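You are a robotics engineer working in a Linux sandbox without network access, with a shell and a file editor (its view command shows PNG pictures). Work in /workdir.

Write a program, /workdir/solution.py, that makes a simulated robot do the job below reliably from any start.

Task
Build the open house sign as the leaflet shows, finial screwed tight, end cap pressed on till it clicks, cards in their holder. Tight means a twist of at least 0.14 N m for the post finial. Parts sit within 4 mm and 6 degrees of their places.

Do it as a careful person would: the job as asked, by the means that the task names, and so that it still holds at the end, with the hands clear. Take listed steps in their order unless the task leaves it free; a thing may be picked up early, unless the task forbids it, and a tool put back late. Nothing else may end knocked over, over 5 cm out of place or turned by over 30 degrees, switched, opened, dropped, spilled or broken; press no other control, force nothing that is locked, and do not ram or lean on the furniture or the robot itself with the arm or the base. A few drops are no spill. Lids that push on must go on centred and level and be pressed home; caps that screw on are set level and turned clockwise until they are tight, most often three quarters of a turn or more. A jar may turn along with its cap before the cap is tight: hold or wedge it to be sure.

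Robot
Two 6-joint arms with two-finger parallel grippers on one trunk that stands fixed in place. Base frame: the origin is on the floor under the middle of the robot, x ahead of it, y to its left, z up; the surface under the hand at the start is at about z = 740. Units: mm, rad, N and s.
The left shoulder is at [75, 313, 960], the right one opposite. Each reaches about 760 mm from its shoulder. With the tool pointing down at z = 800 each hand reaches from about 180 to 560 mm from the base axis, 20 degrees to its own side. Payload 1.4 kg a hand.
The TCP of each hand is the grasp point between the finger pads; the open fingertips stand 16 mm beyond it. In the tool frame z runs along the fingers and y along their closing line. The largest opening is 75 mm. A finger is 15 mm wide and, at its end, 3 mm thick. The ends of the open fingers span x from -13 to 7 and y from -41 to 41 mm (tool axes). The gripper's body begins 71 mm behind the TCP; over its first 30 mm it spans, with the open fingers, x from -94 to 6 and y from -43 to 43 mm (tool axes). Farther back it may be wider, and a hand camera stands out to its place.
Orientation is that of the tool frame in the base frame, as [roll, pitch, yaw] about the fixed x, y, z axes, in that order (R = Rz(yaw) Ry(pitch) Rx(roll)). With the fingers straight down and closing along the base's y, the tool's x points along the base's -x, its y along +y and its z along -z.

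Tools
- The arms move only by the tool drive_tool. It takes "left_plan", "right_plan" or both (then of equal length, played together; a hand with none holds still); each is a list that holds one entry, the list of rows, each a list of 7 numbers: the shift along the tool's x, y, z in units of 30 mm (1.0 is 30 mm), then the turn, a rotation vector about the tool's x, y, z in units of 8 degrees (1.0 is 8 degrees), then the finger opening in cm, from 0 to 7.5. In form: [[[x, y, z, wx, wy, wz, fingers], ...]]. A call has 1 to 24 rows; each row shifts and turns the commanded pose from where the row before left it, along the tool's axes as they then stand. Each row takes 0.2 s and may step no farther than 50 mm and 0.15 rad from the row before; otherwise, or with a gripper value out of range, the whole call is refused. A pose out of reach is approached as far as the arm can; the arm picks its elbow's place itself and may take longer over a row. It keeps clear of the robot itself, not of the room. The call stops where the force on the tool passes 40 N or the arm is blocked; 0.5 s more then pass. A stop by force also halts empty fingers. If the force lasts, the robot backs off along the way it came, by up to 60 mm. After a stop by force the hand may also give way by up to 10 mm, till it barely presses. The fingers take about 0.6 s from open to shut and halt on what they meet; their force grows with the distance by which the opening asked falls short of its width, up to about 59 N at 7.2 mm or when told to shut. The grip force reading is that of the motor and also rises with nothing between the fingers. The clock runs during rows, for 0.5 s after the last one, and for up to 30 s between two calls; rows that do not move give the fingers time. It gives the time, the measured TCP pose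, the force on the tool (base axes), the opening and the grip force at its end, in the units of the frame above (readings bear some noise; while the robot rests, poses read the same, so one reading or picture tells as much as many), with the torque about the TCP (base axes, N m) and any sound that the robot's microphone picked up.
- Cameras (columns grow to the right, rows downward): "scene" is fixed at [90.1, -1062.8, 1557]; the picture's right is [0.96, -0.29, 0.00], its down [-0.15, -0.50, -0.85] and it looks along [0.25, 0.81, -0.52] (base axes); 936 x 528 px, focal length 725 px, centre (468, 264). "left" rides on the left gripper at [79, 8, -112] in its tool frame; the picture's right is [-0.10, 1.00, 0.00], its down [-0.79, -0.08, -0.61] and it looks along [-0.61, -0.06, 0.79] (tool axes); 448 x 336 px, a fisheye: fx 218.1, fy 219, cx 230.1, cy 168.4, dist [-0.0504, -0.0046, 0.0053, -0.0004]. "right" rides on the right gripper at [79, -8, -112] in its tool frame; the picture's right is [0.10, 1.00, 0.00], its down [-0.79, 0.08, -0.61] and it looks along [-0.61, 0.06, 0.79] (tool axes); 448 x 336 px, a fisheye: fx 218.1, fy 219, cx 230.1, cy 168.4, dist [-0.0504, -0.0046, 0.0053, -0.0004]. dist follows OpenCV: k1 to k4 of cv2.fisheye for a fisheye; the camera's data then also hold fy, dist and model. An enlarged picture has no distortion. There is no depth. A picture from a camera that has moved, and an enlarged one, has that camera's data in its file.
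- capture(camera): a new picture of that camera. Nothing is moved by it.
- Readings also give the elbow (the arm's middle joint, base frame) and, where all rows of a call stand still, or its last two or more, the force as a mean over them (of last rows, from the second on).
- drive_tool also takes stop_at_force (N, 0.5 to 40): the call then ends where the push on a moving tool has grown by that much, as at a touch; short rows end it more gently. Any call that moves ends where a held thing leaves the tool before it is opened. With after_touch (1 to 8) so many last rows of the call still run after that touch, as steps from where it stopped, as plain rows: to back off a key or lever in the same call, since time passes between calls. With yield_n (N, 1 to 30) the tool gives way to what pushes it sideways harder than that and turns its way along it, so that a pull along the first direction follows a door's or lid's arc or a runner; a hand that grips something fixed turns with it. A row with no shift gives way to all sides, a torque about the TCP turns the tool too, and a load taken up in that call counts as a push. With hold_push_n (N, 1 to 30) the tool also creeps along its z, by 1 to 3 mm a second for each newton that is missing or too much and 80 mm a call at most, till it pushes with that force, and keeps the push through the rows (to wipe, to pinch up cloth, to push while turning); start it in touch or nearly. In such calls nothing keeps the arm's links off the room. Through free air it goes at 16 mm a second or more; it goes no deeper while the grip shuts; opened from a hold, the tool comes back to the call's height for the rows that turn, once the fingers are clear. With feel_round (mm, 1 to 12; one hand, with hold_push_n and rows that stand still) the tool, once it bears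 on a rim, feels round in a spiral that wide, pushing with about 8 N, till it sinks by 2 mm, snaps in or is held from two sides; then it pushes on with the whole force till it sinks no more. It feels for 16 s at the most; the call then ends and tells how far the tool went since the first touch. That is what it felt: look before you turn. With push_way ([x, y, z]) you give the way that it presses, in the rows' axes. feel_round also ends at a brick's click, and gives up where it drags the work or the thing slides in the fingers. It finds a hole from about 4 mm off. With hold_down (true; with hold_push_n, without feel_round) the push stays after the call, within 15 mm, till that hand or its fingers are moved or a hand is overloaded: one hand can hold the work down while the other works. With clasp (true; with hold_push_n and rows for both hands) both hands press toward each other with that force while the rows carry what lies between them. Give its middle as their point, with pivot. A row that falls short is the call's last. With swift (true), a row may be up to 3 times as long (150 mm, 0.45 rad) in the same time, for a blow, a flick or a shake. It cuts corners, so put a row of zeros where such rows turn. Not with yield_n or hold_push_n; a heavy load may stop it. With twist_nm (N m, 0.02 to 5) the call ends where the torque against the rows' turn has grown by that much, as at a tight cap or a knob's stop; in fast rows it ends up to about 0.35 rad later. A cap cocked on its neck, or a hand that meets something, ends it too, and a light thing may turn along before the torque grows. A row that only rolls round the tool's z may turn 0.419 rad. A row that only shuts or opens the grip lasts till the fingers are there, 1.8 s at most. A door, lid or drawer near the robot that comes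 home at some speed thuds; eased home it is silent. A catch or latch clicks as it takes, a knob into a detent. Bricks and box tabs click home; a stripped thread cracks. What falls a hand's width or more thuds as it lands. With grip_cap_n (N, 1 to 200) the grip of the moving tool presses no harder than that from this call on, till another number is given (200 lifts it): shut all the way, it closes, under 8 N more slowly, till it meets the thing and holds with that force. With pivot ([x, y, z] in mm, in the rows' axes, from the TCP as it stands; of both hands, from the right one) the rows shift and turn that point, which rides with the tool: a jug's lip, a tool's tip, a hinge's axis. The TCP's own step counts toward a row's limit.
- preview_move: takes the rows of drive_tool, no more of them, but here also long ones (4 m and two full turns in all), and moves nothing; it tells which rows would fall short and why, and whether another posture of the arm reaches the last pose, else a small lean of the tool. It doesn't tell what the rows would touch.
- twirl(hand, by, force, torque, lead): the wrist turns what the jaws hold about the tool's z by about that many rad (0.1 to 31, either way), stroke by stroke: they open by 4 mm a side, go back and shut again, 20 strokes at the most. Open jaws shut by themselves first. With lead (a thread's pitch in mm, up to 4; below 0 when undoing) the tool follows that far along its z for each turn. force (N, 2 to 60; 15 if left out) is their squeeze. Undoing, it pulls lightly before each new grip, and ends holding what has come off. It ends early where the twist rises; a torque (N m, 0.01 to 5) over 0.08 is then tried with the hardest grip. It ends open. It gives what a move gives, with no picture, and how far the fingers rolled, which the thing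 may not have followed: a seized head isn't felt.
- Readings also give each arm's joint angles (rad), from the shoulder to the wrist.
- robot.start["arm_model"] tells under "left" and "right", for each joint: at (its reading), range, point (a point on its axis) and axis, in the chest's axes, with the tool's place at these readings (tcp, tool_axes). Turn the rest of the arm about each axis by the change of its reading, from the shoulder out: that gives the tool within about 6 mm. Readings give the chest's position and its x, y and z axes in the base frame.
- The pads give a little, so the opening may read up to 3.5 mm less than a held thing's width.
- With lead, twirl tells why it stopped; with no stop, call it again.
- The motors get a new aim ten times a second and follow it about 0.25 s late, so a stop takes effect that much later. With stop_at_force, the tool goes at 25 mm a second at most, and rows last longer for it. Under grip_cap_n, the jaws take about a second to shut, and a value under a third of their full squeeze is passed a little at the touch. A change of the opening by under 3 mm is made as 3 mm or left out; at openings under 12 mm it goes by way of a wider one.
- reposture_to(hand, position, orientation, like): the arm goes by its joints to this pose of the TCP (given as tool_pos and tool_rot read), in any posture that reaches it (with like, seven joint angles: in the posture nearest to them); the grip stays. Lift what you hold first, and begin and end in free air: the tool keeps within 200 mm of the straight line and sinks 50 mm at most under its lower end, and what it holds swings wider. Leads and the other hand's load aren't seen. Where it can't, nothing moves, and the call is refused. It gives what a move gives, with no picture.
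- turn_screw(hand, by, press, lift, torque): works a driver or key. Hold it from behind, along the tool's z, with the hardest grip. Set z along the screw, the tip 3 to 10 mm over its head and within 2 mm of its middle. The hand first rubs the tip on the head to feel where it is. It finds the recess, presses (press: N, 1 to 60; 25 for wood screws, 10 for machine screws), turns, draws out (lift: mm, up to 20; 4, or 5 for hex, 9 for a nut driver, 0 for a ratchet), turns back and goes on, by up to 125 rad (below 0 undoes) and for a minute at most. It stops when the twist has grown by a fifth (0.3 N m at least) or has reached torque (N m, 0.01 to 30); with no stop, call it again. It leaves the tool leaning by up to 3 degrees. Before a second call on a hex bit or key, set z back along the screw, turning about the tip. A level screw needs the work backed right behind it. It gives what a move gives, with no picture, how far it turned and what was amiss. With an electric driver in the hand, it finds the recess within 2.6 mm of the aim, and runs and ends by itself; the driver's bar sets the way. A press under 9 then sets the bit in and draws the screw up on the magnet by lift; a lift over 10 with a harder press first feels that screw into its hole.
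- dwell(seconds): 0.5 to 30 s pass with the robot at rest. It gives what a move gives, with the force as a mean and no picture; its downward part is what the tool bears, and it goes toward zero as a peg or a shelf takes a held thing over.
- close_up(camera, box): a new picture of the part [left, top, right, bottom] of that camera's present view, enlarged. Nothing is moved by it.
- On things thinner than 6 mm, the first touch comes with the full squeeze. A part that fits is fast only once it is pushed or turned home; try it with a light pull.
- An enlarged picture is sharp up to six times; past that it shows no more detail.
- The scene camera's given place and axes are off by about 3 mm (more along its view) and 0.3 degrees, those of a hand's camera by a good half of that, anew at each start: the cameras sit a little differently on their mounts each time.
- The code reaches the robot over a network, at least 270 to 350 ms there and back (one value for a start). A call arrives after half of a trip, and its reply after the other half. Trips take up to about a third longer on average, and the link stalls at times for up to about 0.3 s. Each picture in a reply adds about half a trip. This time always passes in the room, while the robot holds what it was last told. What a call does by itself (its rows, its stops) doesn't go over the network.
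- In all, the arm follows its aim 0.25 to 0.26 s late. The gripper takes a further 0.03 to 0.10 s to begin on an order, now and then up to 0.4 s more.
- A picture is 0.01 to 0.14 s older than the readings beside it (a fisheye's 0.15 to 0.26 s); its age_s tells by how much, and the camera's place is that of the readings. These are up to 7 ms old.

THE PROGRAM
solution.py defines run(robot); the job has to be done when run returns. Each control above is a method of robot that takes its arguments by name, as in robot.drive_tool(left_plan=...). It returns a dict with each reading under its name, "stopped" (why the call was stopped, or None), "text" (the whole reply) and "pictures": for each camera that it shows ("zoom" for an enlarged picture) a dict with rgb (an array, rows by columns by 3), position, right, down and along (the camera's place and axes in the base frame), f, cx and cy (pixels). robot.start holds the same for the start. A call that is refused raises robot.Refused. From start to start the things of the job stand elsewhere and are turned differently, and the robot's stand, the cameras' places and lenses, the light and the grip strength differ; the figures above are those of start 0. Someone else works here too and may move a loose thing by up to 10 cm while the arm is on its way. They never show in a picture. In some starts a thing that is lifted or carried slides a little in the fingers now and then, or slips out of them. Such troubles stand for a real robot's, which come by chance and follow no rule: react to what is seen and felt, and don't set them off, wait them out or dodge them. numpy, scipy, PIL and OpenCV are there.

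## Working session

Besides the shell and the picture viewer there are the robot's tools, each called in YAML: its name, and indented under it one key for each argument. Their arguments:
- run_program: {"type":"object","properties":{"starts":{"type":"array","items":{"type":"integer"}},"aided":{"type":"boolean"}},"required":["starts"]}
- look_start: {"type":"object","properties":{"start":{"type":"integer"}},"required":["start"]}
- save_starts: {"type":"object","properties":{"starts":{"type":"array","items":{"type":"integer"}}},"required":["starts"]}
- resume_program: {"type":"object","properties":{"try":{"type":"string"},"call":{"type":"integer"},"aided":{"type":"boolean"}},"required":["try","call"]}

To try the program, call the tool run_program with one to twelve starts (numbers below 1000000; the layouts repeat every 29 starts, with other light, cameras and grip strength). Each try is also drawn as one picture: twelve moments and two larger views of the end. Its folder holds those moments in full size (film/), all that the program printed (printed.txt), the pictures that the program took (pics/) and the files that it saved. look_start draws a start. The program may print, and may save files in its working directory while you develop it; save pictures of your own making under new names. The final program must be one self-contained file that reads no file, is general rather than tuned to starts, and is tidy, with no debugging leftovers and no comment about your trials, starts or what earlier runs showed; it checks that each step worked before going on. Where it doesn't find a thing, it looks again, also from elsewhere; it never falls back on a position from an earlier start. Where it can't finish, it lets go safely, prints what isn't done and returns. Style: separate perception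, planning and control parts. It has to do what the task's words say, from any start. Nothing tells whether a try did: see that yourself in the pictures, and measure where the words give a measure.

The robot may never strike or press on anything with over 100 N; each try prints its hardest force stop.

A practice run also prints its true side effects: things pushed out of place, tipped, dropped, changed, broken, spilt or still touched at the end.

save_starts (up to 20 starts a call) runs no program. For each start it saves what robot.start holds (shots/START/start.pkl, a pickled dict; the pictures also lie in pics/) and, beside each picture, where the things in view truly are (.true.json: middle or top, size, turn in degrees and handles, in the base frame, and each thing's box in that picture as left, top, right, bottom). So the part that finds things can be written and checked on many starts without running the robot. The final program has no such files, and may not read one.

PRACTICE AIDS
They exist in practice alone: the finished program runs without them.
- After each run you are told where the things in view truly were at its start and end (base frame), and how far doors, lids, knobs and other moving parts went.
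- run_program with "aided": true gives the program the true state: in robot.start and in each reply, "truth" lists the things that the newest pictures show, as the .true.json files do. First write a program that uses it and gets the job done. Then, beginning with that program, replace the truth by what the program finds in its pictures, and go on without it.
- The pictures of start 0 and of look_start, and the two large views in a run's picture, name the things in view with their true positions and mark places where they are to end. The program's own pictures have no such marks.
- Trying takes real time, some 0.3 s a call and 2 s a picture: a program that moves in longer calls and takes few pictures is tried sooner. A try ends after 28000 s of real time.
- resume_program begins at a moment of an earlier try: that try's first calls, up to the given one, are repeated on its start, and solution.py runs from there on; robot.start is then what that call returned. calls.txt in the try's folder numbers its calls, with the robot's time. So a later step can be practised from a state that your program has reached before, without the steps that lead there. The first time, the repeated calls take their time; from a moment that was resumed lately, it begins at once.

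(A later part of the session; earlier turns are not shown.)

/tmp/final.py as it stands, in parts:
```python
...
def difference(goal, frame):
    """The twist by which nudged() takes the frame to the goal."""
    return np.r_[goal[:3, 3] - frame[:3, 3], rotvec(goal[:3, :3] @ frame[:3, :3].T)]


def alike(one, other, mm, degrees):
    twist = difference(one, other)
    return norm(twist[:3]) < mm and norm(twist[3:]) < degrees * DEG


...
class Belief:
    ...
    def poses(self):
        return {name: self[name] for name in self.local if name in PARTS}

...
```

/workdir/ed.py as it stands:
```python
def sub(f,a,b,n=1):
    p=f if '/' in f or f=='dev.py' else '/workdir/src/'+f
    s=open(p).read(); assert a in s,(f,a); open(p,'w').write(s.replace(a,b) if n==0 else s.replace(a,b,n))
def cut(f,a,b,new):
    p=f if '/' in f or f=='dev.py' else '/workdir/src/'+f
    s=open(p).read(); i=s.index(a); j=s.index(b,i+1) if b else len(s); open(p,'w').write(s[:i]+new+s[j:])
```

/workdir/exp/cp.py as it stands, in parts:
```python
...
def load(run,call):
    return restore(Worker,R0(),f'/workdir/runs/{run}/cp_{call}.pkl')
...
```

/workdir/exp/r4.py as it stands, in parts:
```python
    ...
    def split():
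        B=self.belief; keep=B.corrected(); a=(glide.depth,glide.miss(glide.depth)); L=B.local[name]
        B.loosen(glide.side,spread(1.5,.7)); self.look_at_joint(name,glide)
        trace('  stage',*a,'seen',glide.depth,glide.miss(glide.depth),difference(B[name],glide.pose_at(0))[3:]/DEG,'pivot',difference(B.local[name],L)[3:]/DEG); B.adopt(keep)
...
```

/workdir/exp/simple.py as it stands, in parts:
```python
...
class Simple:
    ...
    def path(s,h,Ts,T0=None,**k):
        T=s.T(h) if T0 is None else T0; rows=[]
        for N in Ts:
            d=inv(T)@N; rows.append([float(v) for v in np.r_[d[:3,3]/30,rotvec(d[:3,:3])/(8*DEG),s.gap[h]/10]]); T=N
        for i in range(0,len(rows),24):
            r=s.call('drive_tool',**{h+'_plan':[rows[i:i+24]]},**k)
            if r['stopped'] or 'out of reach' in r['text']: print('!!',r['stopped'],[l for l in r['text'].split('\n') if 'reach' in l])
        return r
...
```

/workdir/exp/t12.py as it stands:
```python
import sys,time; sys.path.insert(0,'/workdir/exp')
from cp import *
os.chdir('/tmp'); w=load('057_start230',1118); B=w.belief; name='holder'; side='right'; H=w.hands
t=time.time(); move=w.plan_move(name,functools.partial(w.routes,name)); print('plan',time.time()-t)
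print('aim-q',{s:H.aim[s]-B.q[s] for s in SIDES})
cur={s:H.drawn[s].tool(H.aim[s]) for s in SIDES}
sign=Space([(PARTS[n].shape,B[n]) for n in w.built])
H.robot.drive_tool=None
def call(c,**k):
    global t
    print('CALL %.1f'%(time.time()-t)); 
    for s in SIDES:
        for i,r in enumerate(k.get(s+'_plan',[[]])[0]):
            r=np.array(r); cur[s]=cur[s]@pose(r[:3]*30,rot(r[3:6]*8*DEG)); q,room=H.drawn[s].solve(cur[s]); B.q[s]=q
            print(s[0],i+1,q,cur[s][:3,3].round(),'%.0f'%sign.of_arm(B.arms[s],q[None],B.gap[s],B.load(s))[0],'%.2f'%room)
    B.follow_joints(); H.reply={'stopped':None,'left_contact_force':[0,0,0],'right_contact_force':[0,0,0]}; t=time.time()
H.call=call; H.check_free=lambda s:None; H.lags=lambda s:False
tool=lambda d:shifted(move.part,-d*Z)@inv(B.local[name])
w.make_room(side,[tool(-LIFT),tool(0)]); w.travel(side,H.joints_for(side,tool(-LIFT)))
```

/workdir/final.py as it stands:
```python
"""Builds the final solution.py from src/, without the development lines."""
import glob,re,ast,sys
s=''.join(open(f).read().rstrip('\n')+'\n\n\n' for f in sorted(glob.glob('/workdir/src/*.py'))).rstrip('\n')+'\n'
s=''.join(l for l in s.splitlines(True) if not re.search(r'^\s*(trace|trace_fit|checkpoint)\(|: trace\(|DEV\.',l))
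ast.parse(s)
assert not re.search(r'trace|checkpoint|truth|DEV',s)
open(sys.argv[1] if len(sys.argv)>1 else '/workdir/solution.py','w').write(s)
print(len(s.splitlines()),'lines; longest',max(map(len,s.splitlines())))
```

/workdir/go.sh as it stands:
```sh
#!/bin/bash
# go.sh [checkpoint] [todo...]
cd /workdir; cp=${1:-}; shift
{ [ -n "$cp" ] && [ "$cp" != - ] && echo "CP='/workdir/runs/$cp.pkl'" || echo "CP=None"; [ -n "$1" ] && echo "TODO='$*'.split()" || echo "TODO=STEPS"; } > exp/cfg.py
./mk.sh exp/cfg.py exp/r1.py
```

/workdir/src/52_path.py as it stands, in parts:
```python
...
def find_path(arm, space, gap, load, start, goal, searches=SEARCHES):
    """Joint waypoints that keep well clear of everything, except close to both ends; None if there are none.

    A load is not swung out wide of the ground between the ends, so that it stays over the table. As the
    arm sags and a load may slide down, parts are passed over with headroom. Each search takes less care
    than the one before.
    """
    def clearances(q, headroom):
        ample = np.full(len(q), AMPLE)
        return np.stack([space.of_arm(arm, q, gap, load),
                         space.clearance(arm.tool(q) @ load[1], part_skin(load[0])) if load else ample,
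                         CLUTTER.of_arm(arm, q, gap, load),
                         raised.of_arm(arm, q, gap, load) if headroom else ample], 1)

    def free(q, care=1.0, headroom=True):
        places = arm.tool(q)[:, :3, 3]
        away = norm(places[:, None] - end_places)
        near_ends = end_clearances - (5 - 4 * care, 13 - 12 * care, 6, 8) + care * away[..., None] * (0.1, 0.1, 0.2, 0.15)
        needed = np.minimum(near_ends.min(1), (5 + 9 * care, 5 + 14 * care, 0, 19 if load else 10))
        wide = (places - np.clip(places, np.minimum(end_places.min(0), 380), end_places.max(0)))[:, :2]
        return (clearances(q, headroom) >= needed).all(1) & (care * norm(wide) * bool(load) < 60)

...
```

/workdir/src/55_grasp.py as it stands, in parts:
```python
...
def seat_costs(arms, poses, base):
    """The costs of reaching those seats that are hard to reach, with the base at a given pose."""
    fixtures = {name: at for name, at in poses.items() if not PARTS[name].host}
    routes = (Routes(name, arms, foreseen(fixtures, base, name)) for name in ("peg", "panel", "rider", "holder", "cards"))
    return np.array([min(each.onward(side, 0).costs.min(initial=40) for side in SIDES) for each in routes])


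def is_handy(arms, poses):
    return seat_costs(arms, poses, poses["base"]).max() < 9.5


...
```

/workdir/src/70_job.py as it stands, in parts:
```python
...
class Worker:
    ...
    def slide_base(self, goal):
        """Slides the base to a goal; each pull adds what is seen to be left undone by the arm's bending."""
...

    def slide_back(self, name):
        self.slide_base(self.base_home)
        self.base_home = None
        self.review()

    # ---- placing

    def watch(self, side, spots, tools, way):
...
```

```bash
cd /workdir && cat > /tmp/e.py <<'E'
import sys; sys.path.insert(0,'/workdir')
from ed import *
f='src/52_path.py'
sub(f,'''        wide = (places - np.clip(places, np.minimum(end_places.min(0), 380), end_places.max(0)))[:, :2]
''','''        wide = places - np.clip(places, np.minimum(end_places.min(0), 380), np.maximum(end_places.max(0), (0, -np.inf, 1050)))
''')
sub(f,'''    A load is not swung out wide of the ground between the ends, so that it stays over the table. As the
    arm sags and a load may slide down, parts are passed over with headroom. Each search takes less care
    than the one before.''','''    A load is not swung high, nor wide of the ground between the ends, so that it would land on the table.
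    As the arm sags and a load may slide down, parts are passed over with headroom. Each search takes less
    care than the one before.''')
E
python3 /tmp/e.py; ./go.sh - && python3 exp/t12.py 2>&1 | cut -c1-100 | awk 'NR>26 && NR%3==0 || /CALL/'; python3 final.py /tmp/final.py && python3 lint.py /tmp/final.py; grep -E "TROUBLE|MOVE|slide " runs/057_start228/trace.txt | cut -c1-210 | head -70
```

```text
CALL 1.3
l 24 [ 0.35 -0.35 -0.1   1.35 -0.    0.01] [ 284.  382. 1153.] 25 0.18
CALL 0.9
r 2 [-0.38  1.01 -0.62  1.07 -0.05  0.68] [ 518. -462.  819.] 24 0.22
r 5 [-0.35  0.9  -0.62  1.07 -0.15  0.66] [ 530. -470.  870.] 25 0.22
r 8 [-0.32  0.79 -0.62  1.06 -0.25  0.63] [ 536. -475.  925.] 25 0.22
r 11 [-0.29  0.68 -0.62  1.06 -0.35  0.61] [ 536. -478.  981.] 25 0.22
r 14 [-0.26  0.57 -0.62  1.05 -0.45  0.58] [ 530. -479. 1039.] 25 0.22
r 17 [-0.21  0.49 -0.6   1.06 -0.49  0.53] [ 521. -459. 1071.] 25 0.23
r 20 [-0.11  0.46 -0.54  1.11 -0.42  0.4 ] [ 514. -403. 1056.] 25 0.28
r 23 [-0.01  0.43 -0.47  1.14 -0.36  0.28] [ 501. -352. 1042.] 25 0.32
CALL 0.0
r 1 [ 0.05  0.41 -0.43  1.17 -0.32  0.2 ] [ 489. -320. 1034.] 25 0.36
r 4 [ 0.15  0.39 -0.37  1.2  -0.26  0.08] [ 466. -276. 1023.] 25 0.33
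r 7 [ 0.25  0.36 -0.31  1.24 -0.19 -0.05] [ 439. -237. 1014.] 25 0.30
r 10 [ 0.35  0.33 -0.24  1.28 -0.13 -0.17] [ 409. -202. 1005.] 25 0.26
r 13 [ 0.45  0.31 -0.18  1.31 -0.07 -0.29] [ 376. -173.  998.] 25 0.22
r 16 [ 0.55  0.28 -0.12  1.35 -0.01 -0.41] [ 340. -149.  991.] 25 0.19
r 19 [ 0.61  0.3  -0.01  1.27  0.03 -0.5 ] [ 327. -132.  959.] 25 0.27
r 22 [ 0.6   0.4   0.17  0.99  0.03 -0.51] [ 339. -130.  881.] 25 0.55
CALL 0.0
r 3 [ 0.58  0.52  0.41  0.62  0.02 -0.53] [ 330. -145.  785.] 25 0.92
3339 lines; longest 140
undefined set()
unused global _
1480 part_skin unused {'p'}
2207 plan_slide unused {'arm'}
2212 tipping unused {'arm'}
2848 sidestep unused {'name'}
2855 slide_back unused {'name'}
3064 press_on unused {'goal'}
77 311s MOVE post take right 2.38 2.05  
91 339s MOVE post place right 0.36 inf  
145 544s MOVE arm take right 2.41 1.83  
160 577s MOVE arm place right 0.68 inf  
198 729s MOVE peg take left 7.43 5.97  
212 758s TROUBLE the fingers shut to 0 mm on the peg
259 912s MOVE peg sidestep None 5.25 inf 2.0 
259 918s MOVE finial take right 12.3 0.75  staging
272 949s MOVE finial set down right 11.25 inf  staging
299 999s slide [-55.58  39.19  -2.38] [-51.24  34.72  -2.29   0.52   0.41  -0.64] [9.3, -3.3, -0.3] [0.19, -0.05, 0.74] 27.6 off 9mm 0deg
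301 1006s slide [-30.98  23.03  -1.58] [-24.22  17.38  -2.37   0.57   0.37   0.69] [8.4, -5.1, 0.1] [0.2, 0.02, 0.7] 28.0 off 9mm 0deg
303 1012s slide [-5.63  5.78  0.54] [ 0.64 -0.34 -2.57  0.51  0.45  2.6 ] [5.7, -6.8, -0.6] [0.39, -0.03, 0.66] 28.0 off 9mm 0deg
305 1020s slide [0.26 2.04 0.95] [ 5.82 -3.27 -2.65  0.64  0.53  2.65] [7.9, -7.6, 0.3] [0.41, -0.01, 0.63] 27.6 off 10mm 0deg
342 1085s MOVE peg take right 17.81 4.98  
360 1110s MOVE peg set down right 11.69 inf  
373 1135s MOVE peg take left 5.24 4.11  
389 1155s MOVE peg place left 0.82 inf  
450 1255s slide [ 64.79 -46.2    4.03] [ 60.68 -44.7    0.73  -1.59  -1.72   3.21] [-10.2, 5.4, -4.5] [-0.06, -0.04, -0.68] 27.6 off 9mm 0deg
452 1263s slide [ 48.93 -28.86   3.98] [ 45.59 -26.76  -0.2   -1.64  -3.37   2.68] [-11.0, 5.9, -4.1] [0.04, 0.02, -0.85] 27.6 off 9mm 0deg
454 1272s slide [ 34.82 -15.79   3.67] [ 31.59 -15.32  -1.39  -2.38  -5.13   1.86] [-11.6, 6.1, -1.7] [-0.19, 0.23, -0.98] 27.6 off 9mm 0deg
456 1281s slide [17.62  0.85  1.94] [14.4   1.33 -3.17 -1.93 -6.77 -0.56] [-13.0, 6.5, -3.3] [0.06, 0.26, -1.12] 27.6 off 9mm 1deg
458 1288s TROUBLE the sign isn't where it was
460 1293s TROUBLE the right hand can't reach that far
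506 1364s slide [23.97 -0.63  2.16] [19.3  -5.55  0.5  -0.29 -1.56  2.04] [-10.5, 3.8, 1.1] [0.2, -0.03, -0.48] 27.6 off 8mm 1deg
508 1369s slide [21.23 -0.47  2.23] [16.03 -3.95 -1.6   0.12 -3.6   1.17] [-13.5, 6.5, 2.8] [0.06, 0.16, -0.75] 27.6 off 9mm 1deg
510 1376s slide [19.07 -0.44  2.32] [11.53 -2.24 -3.55  0.53 -5.12  0.34] [-14.6, 8.3, 4.4] [-0.05, 0.26, -1.01] 27.6 off 9mm 1deg
512 1382s slide [12.47 -0.27  1.47] [ 4.93 -2.06 -5.6   0.55 -6.23 -0.88] [-14.5, 9.1, 4.4] [-0.26, 0.42, -1.29] 27.6 off 8mm 0deg
514 1388s slide [7.77 0.47 0.91] [ 0.24 -1.32 -6.94  0.71 -6.96 -1.67] [-15.2, 10.2, 7.0] [-0.01, 0.54, -1.45] 28.0 off 9mm 1deg
516 1395s TROUBLE the sign isn't where it was
519 1403s TROUBLE a move was stopped: stopped in row 7 (left hand): the held thing left the tool; the commanded pose is now the measured one
556 1457s MOVE panel take left 11.52 0.19  
571 1478s MOVE panel hand over left 11.32 inf  
594 1531s MOVE panel place right 4.64 inf  
704 1750s slide [22.61 -0.66  2.43] [18.83 -2.83 -1.06 -0.   -2.46  1.77] [-10.4, 8.3, 4.5] [0.31, -0.03, -0.04] 27.3 off 8mm 0deg
706 1756s slide [19.69 -0.73  2.89] [16.2  -1.6  -3.51  0.42 -4.06  2.06] [-13.1, 9.2, 4.9] [0.2, 0.15, -0.26] 27.3 off 8mm 0deg
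708 1762s slide [17.46 -0.78  3.21] [13.   -0.76 -5.33  0.67 -5.32  1.47] [-13.8, 10.2, 5.5] [0.19, 0.31, -0.57] 27.3 off 9mm 1deg
710 1769s slide [16.35 -0.23  2.9 ] [11.9  -0.21 -6.03  0.76 -6.36  1.03] [-13.4, 10.2, 5.7] [0.07, 0.43, -0.84] 27.3 off 9mm 0deg
712 1775s slide [14.35  1.63  2.47] [ 9.89  1.65 -7.7   1.04 -7.36  0.42] [-12.0, 10.7, 5.9] [-0.1, 0.52, -1.05] 27.6 off 10mm 0deg
714 1782s slide [12.68  2.23  2.08] [ 8.22  2.25 -7.96  1.11 -8.14 -0.15] [-13.9, 12.5, 7.9] [-0.05, 0.64, -1.24] 27.6 off 11mm 1deg
716 1790s TROUBLE the sign isn't where it was
719 1799s TROUBLE a move was stopped: stopped in row 8 (left hand): the held thing left the tool; the commanded pose is now the measured one
767 1877s slide [22.59 -1.19  2.8 ] [17.67 -5.09  1.27 -0.48 -1.13  2.02] [-11.0, 7.2, 1.4] [0.12, -0.16, -0.52] 27.3 off 9mm 0deg
769 1883s slide [20.28 -0.93  2.76] [15.04 -2.53 -1.68  0.08 -2.94  1.38] [-12.5, 7.8, 2.7] [0.06, 0.01, -0.88] 27.6 off 8mm 0deg
771 1890s slide [17.17 -0.81  3.  ] [11.61 -0.49 -4.08  0.61 -5.06  0.2 ] [-13.1, 11.0, 5.2] [0.02, 0.21, -1.17] 27.6 off 9mm 0deg
773 1898s slide [15.23 -0.78  3.03] [ 8.28  1.22 -5.35  0.91 -6.28 -1.06] [-13.4, 12.7, 6.4] [0.01, 0.35, -1.42] 27.6 off 9mm 0deg
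775 1906s slide [12.7   0.2   2.25] [ 5.75  2.2  -6.4   0.95 -7.1  -2.18] [-10.5, 10.8, 7.0] [0.01, 0.42, -1.74] 28.0 off 9mm 0deg
777 1914s slide [9.28 2.59 1.18] [ 2.33  4.59 -7.88  1.11 -8.55 -3.71] [-12.8, 13.1, 6.5] [0.02, 0.59, -1.72] 28.7 off 11mm 1deg
779 1921s slide [6.4  1.53 0.66] [-0.55  3.53 -8.43  1.1  -9.3  -4.46] [-16.3, 13.2, 7.3] [-0.01, 0.65, -1.73] 29.0 off 11mm 2deg
805 1968s TROUBLE the base hasn't gone where it should
827 1999s MOVE panel reseat right 4.47 -0.45 4.59 1.45
850 2039s MOVE cap take right 9.31 4.9  
867 2060s MOVE cap place right 3.84 inf  
928 2217s TROUBLE the cap doesn't click
967 2292s MOVE cap place right 4.34 inf  
1019 2415s TROUBLE a move was stopped: stopped in row 4 (left hand): the force on the tool passed its limit at 40 N (the readings are from after the stop); the commanded pose is now the measured one
1069 2507s MOVE cap take right 8.34 4.51  
1083 2523s MOVE cap place right 3.57 inf  
1163 2687s slide [22.71 -1.5   2.68] [16.69 -5.29  0.01 -0.46 -0.89  2.06] [-11.8, 6.6, 2.5] [0.23, -0.1, -0.5] 27.3 off 9mm 0deg
1165 2693s slide [20.07 -1.24  2.64] [13.83 -2.43 -2.95  0.19 -3.16  1.2 ] [-12.7, 10.7, 3.4] [0.1, 0.02, -0.86] 27.6 off 9mm 0deg
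1167 2699s slide [17.45 -1.12  2.87] [11.2   0.18 -5.18  0.88 -4.88  0.21] [-9.4, 9.2, 6.9] [0.13, 0.31, -1.1] 27.6 off 9mm 0deg
1169 2705s slide [13.52  0.76  1.99] [ 7.26  2.06 -8.09  1.17 -6.47 -1.05] [-5.9, 8.7, 10.4] [0.28, 0.47, -1.32] 27.6 off 9mm 1deg
1171 2712s slide [9.88 1.82 1.28] [ 3.62  3.12 -9.4   1.38 -7.42 -2.07] [-14.6, 12.5, 5.4] [-0.06, 0.46, -1.6] 28.0 off 10mm 1deg
1173 2719s slide [8.25 1.81 0.73] [ 2.    3.12 -9.68  1.4  -8.37 -2.86] [-15.6, 11.0, 6.8] [0.05, 0.56, -1.53] 28.3 off 11mm 2deg
1175 2725s TROUBLE the sign isn't where it was
1180 2739s TROUBLE the left hand met something
1220 2795s slide [21.24 -1.59  3.07] [15.86 -3.27  0.31 -0.02 -1.02  2.24] [-9.5, 8.7, 3.1] [0.32, -0.15, -0.32] 27.3 off 9mm 0deg
1222 2800s slide [19.56 -1.42  3.05] [14.46 -1.78 -1.65  0.29 -2.64  1.74] [-11.4, 10.3, 4.1] [0.26, 0.09, -0.55] 27.3 off 9mm 0deg
1224 2806s slide [17.39 -1.3   3.23] [11.62 -0.28 -4.86  0.66 -4.15  1.13] [-12.4, 11.8, 3.4] [0.08, 0.13, -0.87] 27.6 off 8mm 1deg
1226 2812s slide [15.03 -0.51  3.32] [ 9.46  1.53 -4.83  0.83 -4.95  0.58] [-10.0, 9.4, 4.3] [0.19, 0.29, -1.1] 27.6 off 9mm 1deg
1228 2819s slide [13.6   2.1   2.83] [ 8.03  4.14 -6.81  1.23 -5.5  -0.1 ] [-6.2, 8.6, 4.3] [-0.1, 0.36, -1.42] 27.6 off 10mm 0deg
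```

```bash
cd /workdir && grep -E "TROUBLE|MOVE|BASE|END" runs/057_start228/trace.txt | cut -c1-110 | (head -1; tail -32); sed -n '/^def plan_slide/,/^def plan_brace/p' src/55_grasp.py | head -60; sed -n '/^def is_handy/,$p' src/55_grasp.py | head -70; grep -n "^def alike" -A5 src/*.py
```

```text
77 212s BASE [0. 0. 0.]
def plan_slide(arms, poses, goal, riding):
    """The grasp by which the base is best slid to a goal.

    It is a low one. Pushed toward the edge near its post the sign tips easily, unless the fingers shut along the push.
    """
    def tipping(arm, grasps):
        tools = poses[name] @ grasps.tools
        pushing = max(way @ poses["base"][:3, 1], 0) * (1 - np.abs(tools[:, :3, 1] @ poses["base"][:3, 1]))
        return grasps.costs if name == "base" else grasps.tools[:, 2, 3] / 10 * (1 + 1.5 * pushing)

    name, way = "post" if "post" in riding else "base", unit((goal - poses["base"])[:3, 3])
    return plan_hold(name, arms, [poses, slid(poses, goal, riding)], tipping)
def is_handy(arms, poses):
    return seat_costs(arms, poses, poses["base"]).max() < 9.5


def plan_base(arms, poses):
    """A pose of the base, close to where it is, at which the hands reach all the later seats."""
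    def option(pull, yaw):
        for aside in (0, -12, 12):
            goal = nudged(poses["base"], np.r_[-pull, aside, 0, 0, 0, yaw * DEG])
            met = in_way_of_base(poses, goal)
            if all(PARTS[name].host and name not in RACK_SLOTS for name in met):
                return goal, seat_costs(arms, poses, goal).sum() + 5 * len(met) + pull / 20 + abs(yaw) / 6
        return None, 200

    if is_handy(arms, poses):
        return poses["base"]
    goals, costs = zip(*(option(pull, yaw) for pull in (0, 21, 42) for yaw in range(-18, 22, 3)))
    costs = ndimage.convolve1d(np.reshape(costs, (3, -1)), (0.2, 0.6, 0.2), mode="nearest")
    return goals[costs.argmin()] if costs.min() < min(seat_costs(arms, poses, poses["base"]).sum(), 120) else poses["base"]


def plan_slide(arms, poses, goal, riding):
    """The grasp by which the base is best slid to a goal.

    It is a low one. Pushed toward the edge near its post the sign tips easily, unless the fingers shut along the push.
    """
    def tipping(arm, grasps):
        tools = poses[name] @ grasps.tools
        pushing = max(way @ poses["base"][:3, 1], 0) * (1 - np.abs(tools[:, :3, 1] @ poses["base"][:3, 1]))
        return grasps.costs if name == "base" else grasps.tools[:, 2, 3] / 10 * (1 + 1.5 * pushing)

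    name, way = "post" if "post" in riding else "base", unit((goal - poses["base"])[:3, 3])
    return plan_hold(name, arms, [poses, slid(poses, goal, riding)], tipping)
src/00_head.py:88:def alike(one, other, mm, degrees):
src/00_head.py-89-    twist = difference(one, other)
src/00_head.py-90-    return norm(twist[:3]) < mm and norm(twist[3:]) < degrees * DEG
src/00_head.py-91-
src/00_head.py-92-
src/00_head.py-93-def between(start, end, share):
```

```bash
cd /workdir && grep -E "TROUBLE|MOVE|BASE|END" runs/057_start228/trace.txt | cut -c1-110 | tail -30; for f in runs/05[0-7]*/trace.txt; do if grep -q "sidestep" $f; then echo "$f $(grep -E 'sidestep|TROUBLE the (sign|base)| slide ' $f | awk '/sidestep/&&/MOVE/{printf "S(%s) ",$4} /TROUBLE/{printf "T "} / slide /{gsub(/\[/,"");printf "%d,%d ",$4,$5}' | cut -c1-260)"; fi; done; sed -n '/def sidesteps/,/^class Staging/p' src/55_grasp.py; grep -n "sidestep" src/55_grasp.py
```

```text
516 1395s TROUBLE the sign isn't where it was
519 1403s TROUBLE a move was stopped: stopped in row 7 (left hand): the held thing left the tool; the commande
556 1457s MOVE panel take left 11.52 0.19  
571 1478s MOVE panel hand over left 11.32 inf  
594 1531s MOVE panel place right 4.64 inf  
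716 1790s TROUBLE the sign isn't where it was
719 1799s TROUBLE a move was stopped: stopped in row 8 (left hand): the held thing left the tool; the commande
805 1968s TROUBLE the base hasn't gone where it should
827 1999s MOVE panel reseat right 4.47 -0.45 4.59 1.45
850 2039s MOVE cap take right 9.31 4.9  
867 2060s MOVE cap place right 3.84 inf  
928 2217s TROUBLE the cap doesn't click
967 2292s MOVE cap place right 4.34 inf  
1019 2415s TROUBLE a move was stopped: stopped in row 4 (left hand): the force on the tool passed its limit at
1069 2507s MOVE cap take right 8.34 4.51  
1083 2523s MOVE cap place right 3.57 inf  
1175 2725s TROUBLE the sign isn't where it was
1180 2739s TROUBLE the left hand met something
1258 2869s TROUBLE the base hasn't gone where it should
1280 2892s MOVE panel reseat right 2.8 2.84 1.61 1.75
1312 2935s MOVE rider take right 7.05 4.78  
1326 2951s MOVE rider place right 1.78 inf  
1420 3125s MOVE finial take right 4.72 3.3  
1433 3141s MOVE finial place right 1.52 inf  
1732 3933s MOVE holder take right 11.5 5.87  
1747 3955s MOVE holder place right 4.07 inf  
1784 4078s MOVE cards take right 21.74 5.64  
1799 4100s MOVE cards hand over right 15.93 inf  
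1821 4139s MOVE cards place left 5.15 inf  
1880 4247s END undone [] true po+1.1 ar-0.0 pa-0.2 ri+1.5z929
runs/052_start103/trace.txt -21,-9 -10,-8 -7,-6 -2,-2 S(holder) -19,1 -5,1 0,1 T -6,-12 -7,-5 -4,-2 T 2,-11 -1,-6 -2,-4 
runs/052_start154/trace.txt -19,0 -8,5 -3,7 0,7 0,7 0,8 1,8 0,8 0,4 S(holder) -12,-27 -11,-8 -10,-5 -8,0 -8,1 -3,5 3,9 9,10 10,9 11,9 26,32 9,14 0,4 
runs/052_start74/trace.txt -22,-8 -11,-6 -8,-5 -3,-2 S(holder) -20,2 -6,2 -2,2 T -1,-1 1,-3 -1,-1 T 12,-3 2,0 0,1 T 22,-10 13,-1 11,0 9,0 6,2 2,3 
runs/052_start80/trace.txt -7,-8 -3,-6 -2,-4 -2,-3 -2,-1 S(rider) 4,14 7,6 8,4 8,3 8,3 8,3 4,2 -2,-16 -3,-5 -3,-3 
runs/053_start125/trace.txt S(holder) -105,8 -80,0 -55,-4 -29,-5 -11,-1 -2,2 92,-16 64,-8 34,-3 5,1 1,2 21,-2 7,-2 3,-4 1,-4 -7,5 -1,1 0,0 
runs/053_start154/trace.txt S(holder) -99,6 -73,0 -45,-2 -16,-2 -2,0 95,-7 68,4 39,6 9,6 2,6 0,5 0,5 18,0 6,1 2,3 -12,-2 -3,0 -1,0 
runs/053_start38/trace.txt S(holder) -97,-48 -72,-38 -45,-24 -20,-9 -6,0 0,2 98,43 75,35 49,27 23,16 3,4 0,3 -12,3 -3,0 0,0 
runs/053_start96/trace.txt S(holder) -95,-49 -72,-38 -48,-24 -25,-11 -6,0 0,3 99,45 76,37 53,27 28,17 4,6 0,3 T T T T T T T T T T 
runs/054_start103/trace.txt -24,-5 -8,-3 -4,-1 0,0 S(holder) -64,79 -49,53 -31,29 -12,7 -3,1 57,-74 40,-50 22,-23 4,-2 2,-1 
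runs/054_start125/trace.txt S(holder) -100,9 -73,3 -44,0 -19,-2 -5,-1 1,0 102,-13 80,-7 57,-1 30,2 9,4 0,3 -18,2 -4,3 0,2 
runs/054_start154/trace.txt S(holder) -95,-45 -71,-36 -47,-23 -21,-10 -3,0 96,41 76,33 49,23 19,11 0,1 -13,0 -4,1 0,0 
runs/054_start38/trace.txt S(holder) -97,-43 -74,-34 -47,-21 -19,-8 -3,0 97,41 74,33 48,23 18,10 0,1 -13,-1 -3,-1 -2,-1 -2,-1 
runs/054_start51/trace.txt -16,-9 -5,-6 -3,-4 -2,-3 -2,-2 -2,-1 S(rider) -3,30 2,9 4,5 4,2 4,1 4,1 13,-32 13,-8 13,-6 T 5,-7 3,-2 1,0 
runs/054_start74/trace.txt -28,-5 -11,-4 -5,-2 -1,0 S(holder) -31,5 -9,-1 0,0 1,0 S(holder) -11,-33 -7,-10 -6,-6 -5,-4 -4,-1 -2,2 50,31 23,13 12,8 0,0 
runs/054_start96/trace.txt S(holder) -91,7 -65,0 -37,-3 -11,-3 -3,-2 -3,-2 91,-13 68,-7 45,-2 19,2 5,4 1,4 -12,2 -3,1 0,0 
runs/056_start212/trace.txt S(holder) -97,6 -71,1 -42,-2 -15,-2 -3,-1 96,-12 73,-6 49,-1 25,1 5,4 2,4 -12,1 -2,0 -1,0 -1,0 
runs/056_start219/trace.txt S(holder) -67,7 -40,0 -14,-3 -6,-3 -3,-2 0,0 70,-12 49,-6 26,0 10,3 4,4 -2,3 -22,-1 -9,-1 -4,-1 -1,-1 
runs/057_start225/trace.txt -14,-8 -5,-4 -2,-3 -1,-2 S(rider) -2,26 3,9 5,3 5,3 5,3 5,2 7,-42 11,-11 8,6 8,8 8,8 8,10 T 6,4 5,4 3,3 3,3 
runs/057_start228/trace.txt S(peg) -55,39 -30,23 -5,5 0,2 64,-46 48,-28 34,-15 17,0 T 23,0 21,0 19,0 12,0 7,0 T 22,0 19,0 17,0 16,0 14,1 12,2 T 22,-1 20,0 17,0 15,0 12,0 9,2 6,1 T 22,-1 20,-1 17,-1 13,0 9,1 8,1 T 21,-1 19,-1 17,-1 15,0 13,2 3,4 T 16,2 15,2 14,2 13,2 11,2 6,2 4,2 
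    def sidesteps(self, riding):
        """Moves that slide the base aside for a while, with the parts that ride on it; each with the routes after it.

        Loose parts that lie in the base's way are to be put aside first.
        """
        poses = self.poses
        sunk = shifted(poses[self.name], -8 * Z)[None]
        if not riding or Space([(PARTS["base"].shape, poses["base"])]).clearance(sunk, part_skin(self.name))[0] < -3:
            return
        for step in (*50 * circle(12), *90 * circle(16), *120 * circle(24)):
            goal = shifted(poses["base"], step)
            met = in_way_of_base(poses, goal, riding)
            left = {name: at for name, at in poses.items() if name not in met}
            if (self.inland(goal[:3, 3]) > 160 and all(PARTS[name].host and PARTS[name].steady and name != self.name for name in met)
                    and np.isfinite(plan_slide(self.arms, left, goal, riding).cost)):
                short_of_goal = shifted(goal, -6 * unit(step))
                yield Move("sidestep", 2 + norm(step) / 40 + len(met), goal), self.among(slid(left, short_of_goal, riding))

    def least_risk(self):
        """The risk of the surest take, whatever is to follow."""
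        return min(move.cost + cost for side in SIDES for move, cost in zip(self.takes(side, True), grasps_of(self.name).costs))

    def eased(self, take, riding):
        """A take, or rather a move that leads to a surer one; failing both, a shove that brings a far part nearer."""
        def stretch(side, at):
            return norm((apply(at, self.part.shape.middle) - self.arms[side].origin)[:2])

        shoves = list(self.shoves())
        options = [(move.cost + then.least_risk(), move, then) for move, then in (*shoves, *self.sidesteps(riding))]
        for hope, move, then in sorted(options, key=lambda option: option[0])[:6]:
            if hope < take.risk and move.cost + then.first_move().risk < take.risk:
                return move
        for move, _ in shoves:
            far, before = stretch(move.side, move.part), stretch(move.side, self.poses[self.name])
            if 480 < far < before - 10:
                take = cheapest([take, replace(move, cost=1000 + move.cost + far - before)])
        return take

    def first_move(self):
        best = Move("take", np.inf)
        for changes, skewed, enough in ((0, False, 7), (0, True, 10), (1, False, 15), (1, True, 22), (2, True, 0)):
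            take = self.best_take(functools.partial(self.from_hand, changes=changes), skewed, changes and self.TRIED)
            best = cheapest([best, take])
            if best.cost < enough:
                break
        return best

    def next_move(self, side, grasp):
        best = Move("place", np.inf)
        for changes in range(3):
            best = cheapest([best, *self.from_hand(side, grasp, changes, slack=2.0)])
            if best.cost < 8 + 14 * changes:
                break
        return best


def cheapest(moves):
    return min(moves, key=lambda move: move.cost)


# ======================================================================================
# Planning: looking ahead to later steps
# ======================================================================================

STEPS = ("post", "arm", "peg", "panel", "cap", "rider", "finial", "holder", "cards")


class Staging(Routes):
45:    """What is to be done next for a part: 'take', 'shove', 'sidestep', 'place', 'hand over' or 'set down'."""
49:    part: np.ndarray = None  # the part's pose; of a sidestep, the base's
420:    def sidesteps(self, riding):
436:                yield Move("sidestep", 2 + norm(step) / 40 + len(met), goal), self.among(slid(left, short_of_goal, riding))
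448:        options = [(move.cost + then.least_risk(), move, then) for move, then in (*shoves, *self.sidesteps(riding))]
```

```bash
cd /workdir && sed -n '/^def plan_hold/,/^def plan_stroke/p' src/55_grasp.py; ls runs/057_start228/cp_* | xargs -n1 basename | sort -t_ -k2 -n | tr '\n' ' '; for f in runs/05[0-7]*/trace.txt; do python3 - $f <<'E'
import sys,re
o=[]
for l in open(sys.argv[1]):
    if ' slide ' in l:
        v=re.findall(r'\[([^\]]*)\]',l); g=float(l.split(']')[-1].split()[0]); z=v[1].split()
        if g<35: o.append('%.0f'%float(z[2]))
if o: print(sys.argv[1][5:18],' '.join(o))
E
done | cut -c1-150
```

```text
def plan_hold(name, arms, scenes, more_costs, slack=0.0):
    """The grasp of a part on the sign that suits all scenes (poses of things); more_costs rates grasps for an arm."""
    grasps = grasps_of(name).repeated(PARTS[name].turns[:None if PARTS[name].round else 1])
    moves = [Move("take", np.inf, held=name)]
    for side, arm in arms.items():
        costs = more_costs(arm, grasps)
        for poses in scenes:
            stations = [(poses[name] @ grasps.tools @ pose(-step * Z), OPEN_TO_TAKE) for step in (0, APPROACH / 2, APPROACH)]
            costs = costs + sweep_costs(arm, Space(surroundings(poses, name)), grasps.widths, stations, slack)
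        k = costs.argmin()
        moves.append(Move("take", costs[k], scenes[0][name], side, grasps[k], grasps.widths[k] + OPEN_TO_TAKE, held=name))
    return cheapest(moves)


def plan_brace(arms, poses, point, way):
    """The grasp of the post that best takes up a push."""
    def strain(arm, grasps):
        tools = poses["post"] @ grasps.tools
        return strain_costs(arm, tools, way) + norm(np.cross(tools[:, :3, 3] - point, way)) / 12

    moves = {slack: plan_hold("post", arms, [poses], strain, slack) for slack in (0, 2, 4)}
    return moves[min(moves, key=lambda slack: moves[slack].cost + 3 * slack)]


def plan_regrasp(name, arms, poses):
    """The grasp by which a part that is near its seat is best brought home."""
    def strain(arm, grasps):
        return grasps.costs + (name == "cap") * strain_costs(arm, poses[name] @ grasps.tools, way)

    host = poses[PARTS[name].host]
    way = host[:3, :3] @ PARTS[name].way
    home = shifted(poses[name], way * (way @ (host @ PARTS[name].seat - poses[name])[:3, 3]))
    return plan_hold(name, arms, [poses, {**poses, name: home}], strain, slack=1.5)


def plan_stroke(name, arms, poses):
cp_77.pkl cp_91.pkl cp_95.pkl cp_145.pkl cp_160.pkl cp_162.pkl cp_198.pkl cp_212.pkl cp_272.pkl cp_284.pkl cp_342.pkl cp_360.pkl cp_373.pkl cp_389.pkl cp_392.pkl cp_431.pkl cp_436.pkl cp_458.pkl cp_460.pkl cp_516.pkl cp_519.pkl cp_571.pkl cp_594.pkl cp_598.pkl cp_689.pkl cp_716.pkl cp_719.pkl cp_805.pkl cp_850.pkl cp_867.pkl cp_871.pkl cp_928.pkl cp_969.pkl cp_1019.pkl cp_1083.pkl cp_1089.pkl cp_1144.pkl cp_1150.pkl cp_1175.pkl cp_1180.pkl cp_1258.pkl cp_1312.pkl cp_1326.pkl cp_1331.pkl cp_1365.pkl cp_1371.pkl cp_1433.pkl cp_1437.pkl cp_1472.pkl cp_1732.pkl cp_1747.pkl cp_1753.pkl cp_1784.pkl cp_1799.pkl cp_1821.pkl cp_1825.pkl cp_1858.pkl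 cp_1876.pkl 050_start31/t -1 -2 -3 -3 -3
050_start47/t -0 1 2 1 2
050_start48/t -2 -2 -2
050_start71/t -11 -11 -4 -4 -3
050_start79/t -2 -2 -1 -1
051_start100/ -11 -13 -3 -3 -2 -2
051_start34/t -2 -3 -2 -2 -2
051_start38/t -2 -4 -5 -5 -7 -8
051_start56/t -2 -1 -1
052_start103/ -2 -3 -2 -2 -1 -1 -0 -3 -3 -4 0 -0 1
052_start125/ -3 -4 -4 -5 -7 -7
052_start154/ -2 -2 -4 -5 -6 -6 -7 -7 -8 3 1 2 1 2 -1 -1 -1 -1 -1 -4 -5 -4
052_start74/t -5 -6 -6 -6 -0 0 0 -1 -2 -3 -0 -1 -1 -2 -1 -1 0 -1 -3
052_start76/t -1 0 1 0 1 1
052_start77/t -1 -1 -1
052_start80/t 0 0 2 3 2 -4 -3 -4 -3 -3 -3 -3 2 2 2
052_start96/t -2 -3 -4 -5 -5
053_start103/ -2 -2 -1 -1 -1
053_start125/ 7 5 4 5 6 6 -0 -0 0 -1 -1 -0 -0 -1 -1 -2 -1 -1
053_start154/ -2 -4 -3 -3 -2 -2 -2 -3 -3 -5 -5 -6 -1 -1 -1 -1 -2 -2
053_start38/t -2 -2 -1 -2 -2 -2 -1 -1 -3 -3 -4 -4 -2 -1 -1
053_start42/t -2 -2 -2 -2 -1 -1 -2 -1
053_start45/t -1 -2 -2 -2
053_start74/t -3 -3 -4 -3
053_start76/t 2 2 1
053_start77/t -0 -0 1
053_start80/t 1 0 2
053_start96/t 0 -0 -1 -2 -1 -1 -1 -1 -2 -2 -2 -1
054_start103/ -2 -3 -2 -1 -1 -1 -1 -1 -0 0 -1 -0 -2 -1
054_start125/ -1 -2 -1
054_start154/ -3 -3 -2
054_start38/t -2 -1 -1 -1
054_start42/t -2 -3 -3 -2 -2 -2 -1 -4 -3 -4
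054_start47/t -0 -0 2 1 2 2 2
054_start48/t -3 -3 -3
054_start51/t 1 1 2 3 3 3 -3 -5 -4 -4 -3 -3 -2 -1 -2 1 1 1
054_start56/t -1 -1 -1 -1
054_start74/t -2 -2 -2 -2 -1 -1 0 -0 -0 1 -1 -0 -1 -1 -2 -3 -4 -5
054_start96/t -2 -2 -2
055_start201/ -1 -0 -1
055_start205/ -1 -2 -2 -3 -2
055_start208/ -3 -2 -3 -3
056_start212/ -2 -2 -2 -2
056_start216/ -7 -2 -1 -1 -2 -1
056_start219/ -1 -1 -0 -1
056_start221/ 1 2 1 2 1
056_start222/ -1 -1 -1
057_start224/ -0 -1 -0
057_start225/ 1 2 1 2 -3 -3 -3 -4 -4 -4 -1 -0 1 -1 -3 -6 -0 -0 -1 -2
057_start228/ -2 -2 -3 -3 1 -0 -1 -3 0 -2 -4 -6 -7 -1 -4 -5 -6 -8 -8 1 -2 -4 -5 -6 -8 -8 0 -3 -5 -8 -9 -10 0 -2 -5 -5 -7 -7 1 0 -2 -3 -5 -6 -6
057_start230/ -3 -4 -3 -1
057_start234/ -2 -1 -1 -3 -3 -3
```

```bash
cd /workdir && cat > /tmp/e.py <<'E'
import sys; sys.path.insert(0,'/workdir')
from ed import *
f='src/70_job.py'
sub(f,'''    def slide_back(self, name):
        self.slide_base(self.base_home)
''','''    def slide_back(self, name):
        """Slides the base home. One that has stuck in a good place on the way is left there, lest it be tipped."""
        belief = self.belief
        near = alike(self.base_home, belief[name], 30, 7) and alike(belief["bench"], belief[name], 43, 24)
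        if not (near and is_handy(belief.arms, belief.poses())):
            self.slide_base(self.base_home)
''')
E
python3 /tmp/e.py; ./go.sh - ; cat > exp/t13.py <<'E'
import sys,time; sys.path.insert(0,'/workdir/exp')
from cp import *
os.chdir('/tmp'); w=load('057_start228',571); B=w.belief
print(difference(w.base_home,B['base']),difference(B['bench'],B['base']),is_handy(B.arms,B.poses()),seat_costs(B.arms,B.poses(),B['base']))
E
python3 exp/t13.py; rm -rf runs/057_*/pics runs/057_*/film runs/057_*/f*.jpg; cp -r src old/src_058
```

```text
[25.2  -0.71  0.    0.   -0.    0.04] [26.95 -0.14 -0.    0.   -0.    0.04] True [2.6  3.22 2.21 6.97 7.88]
```

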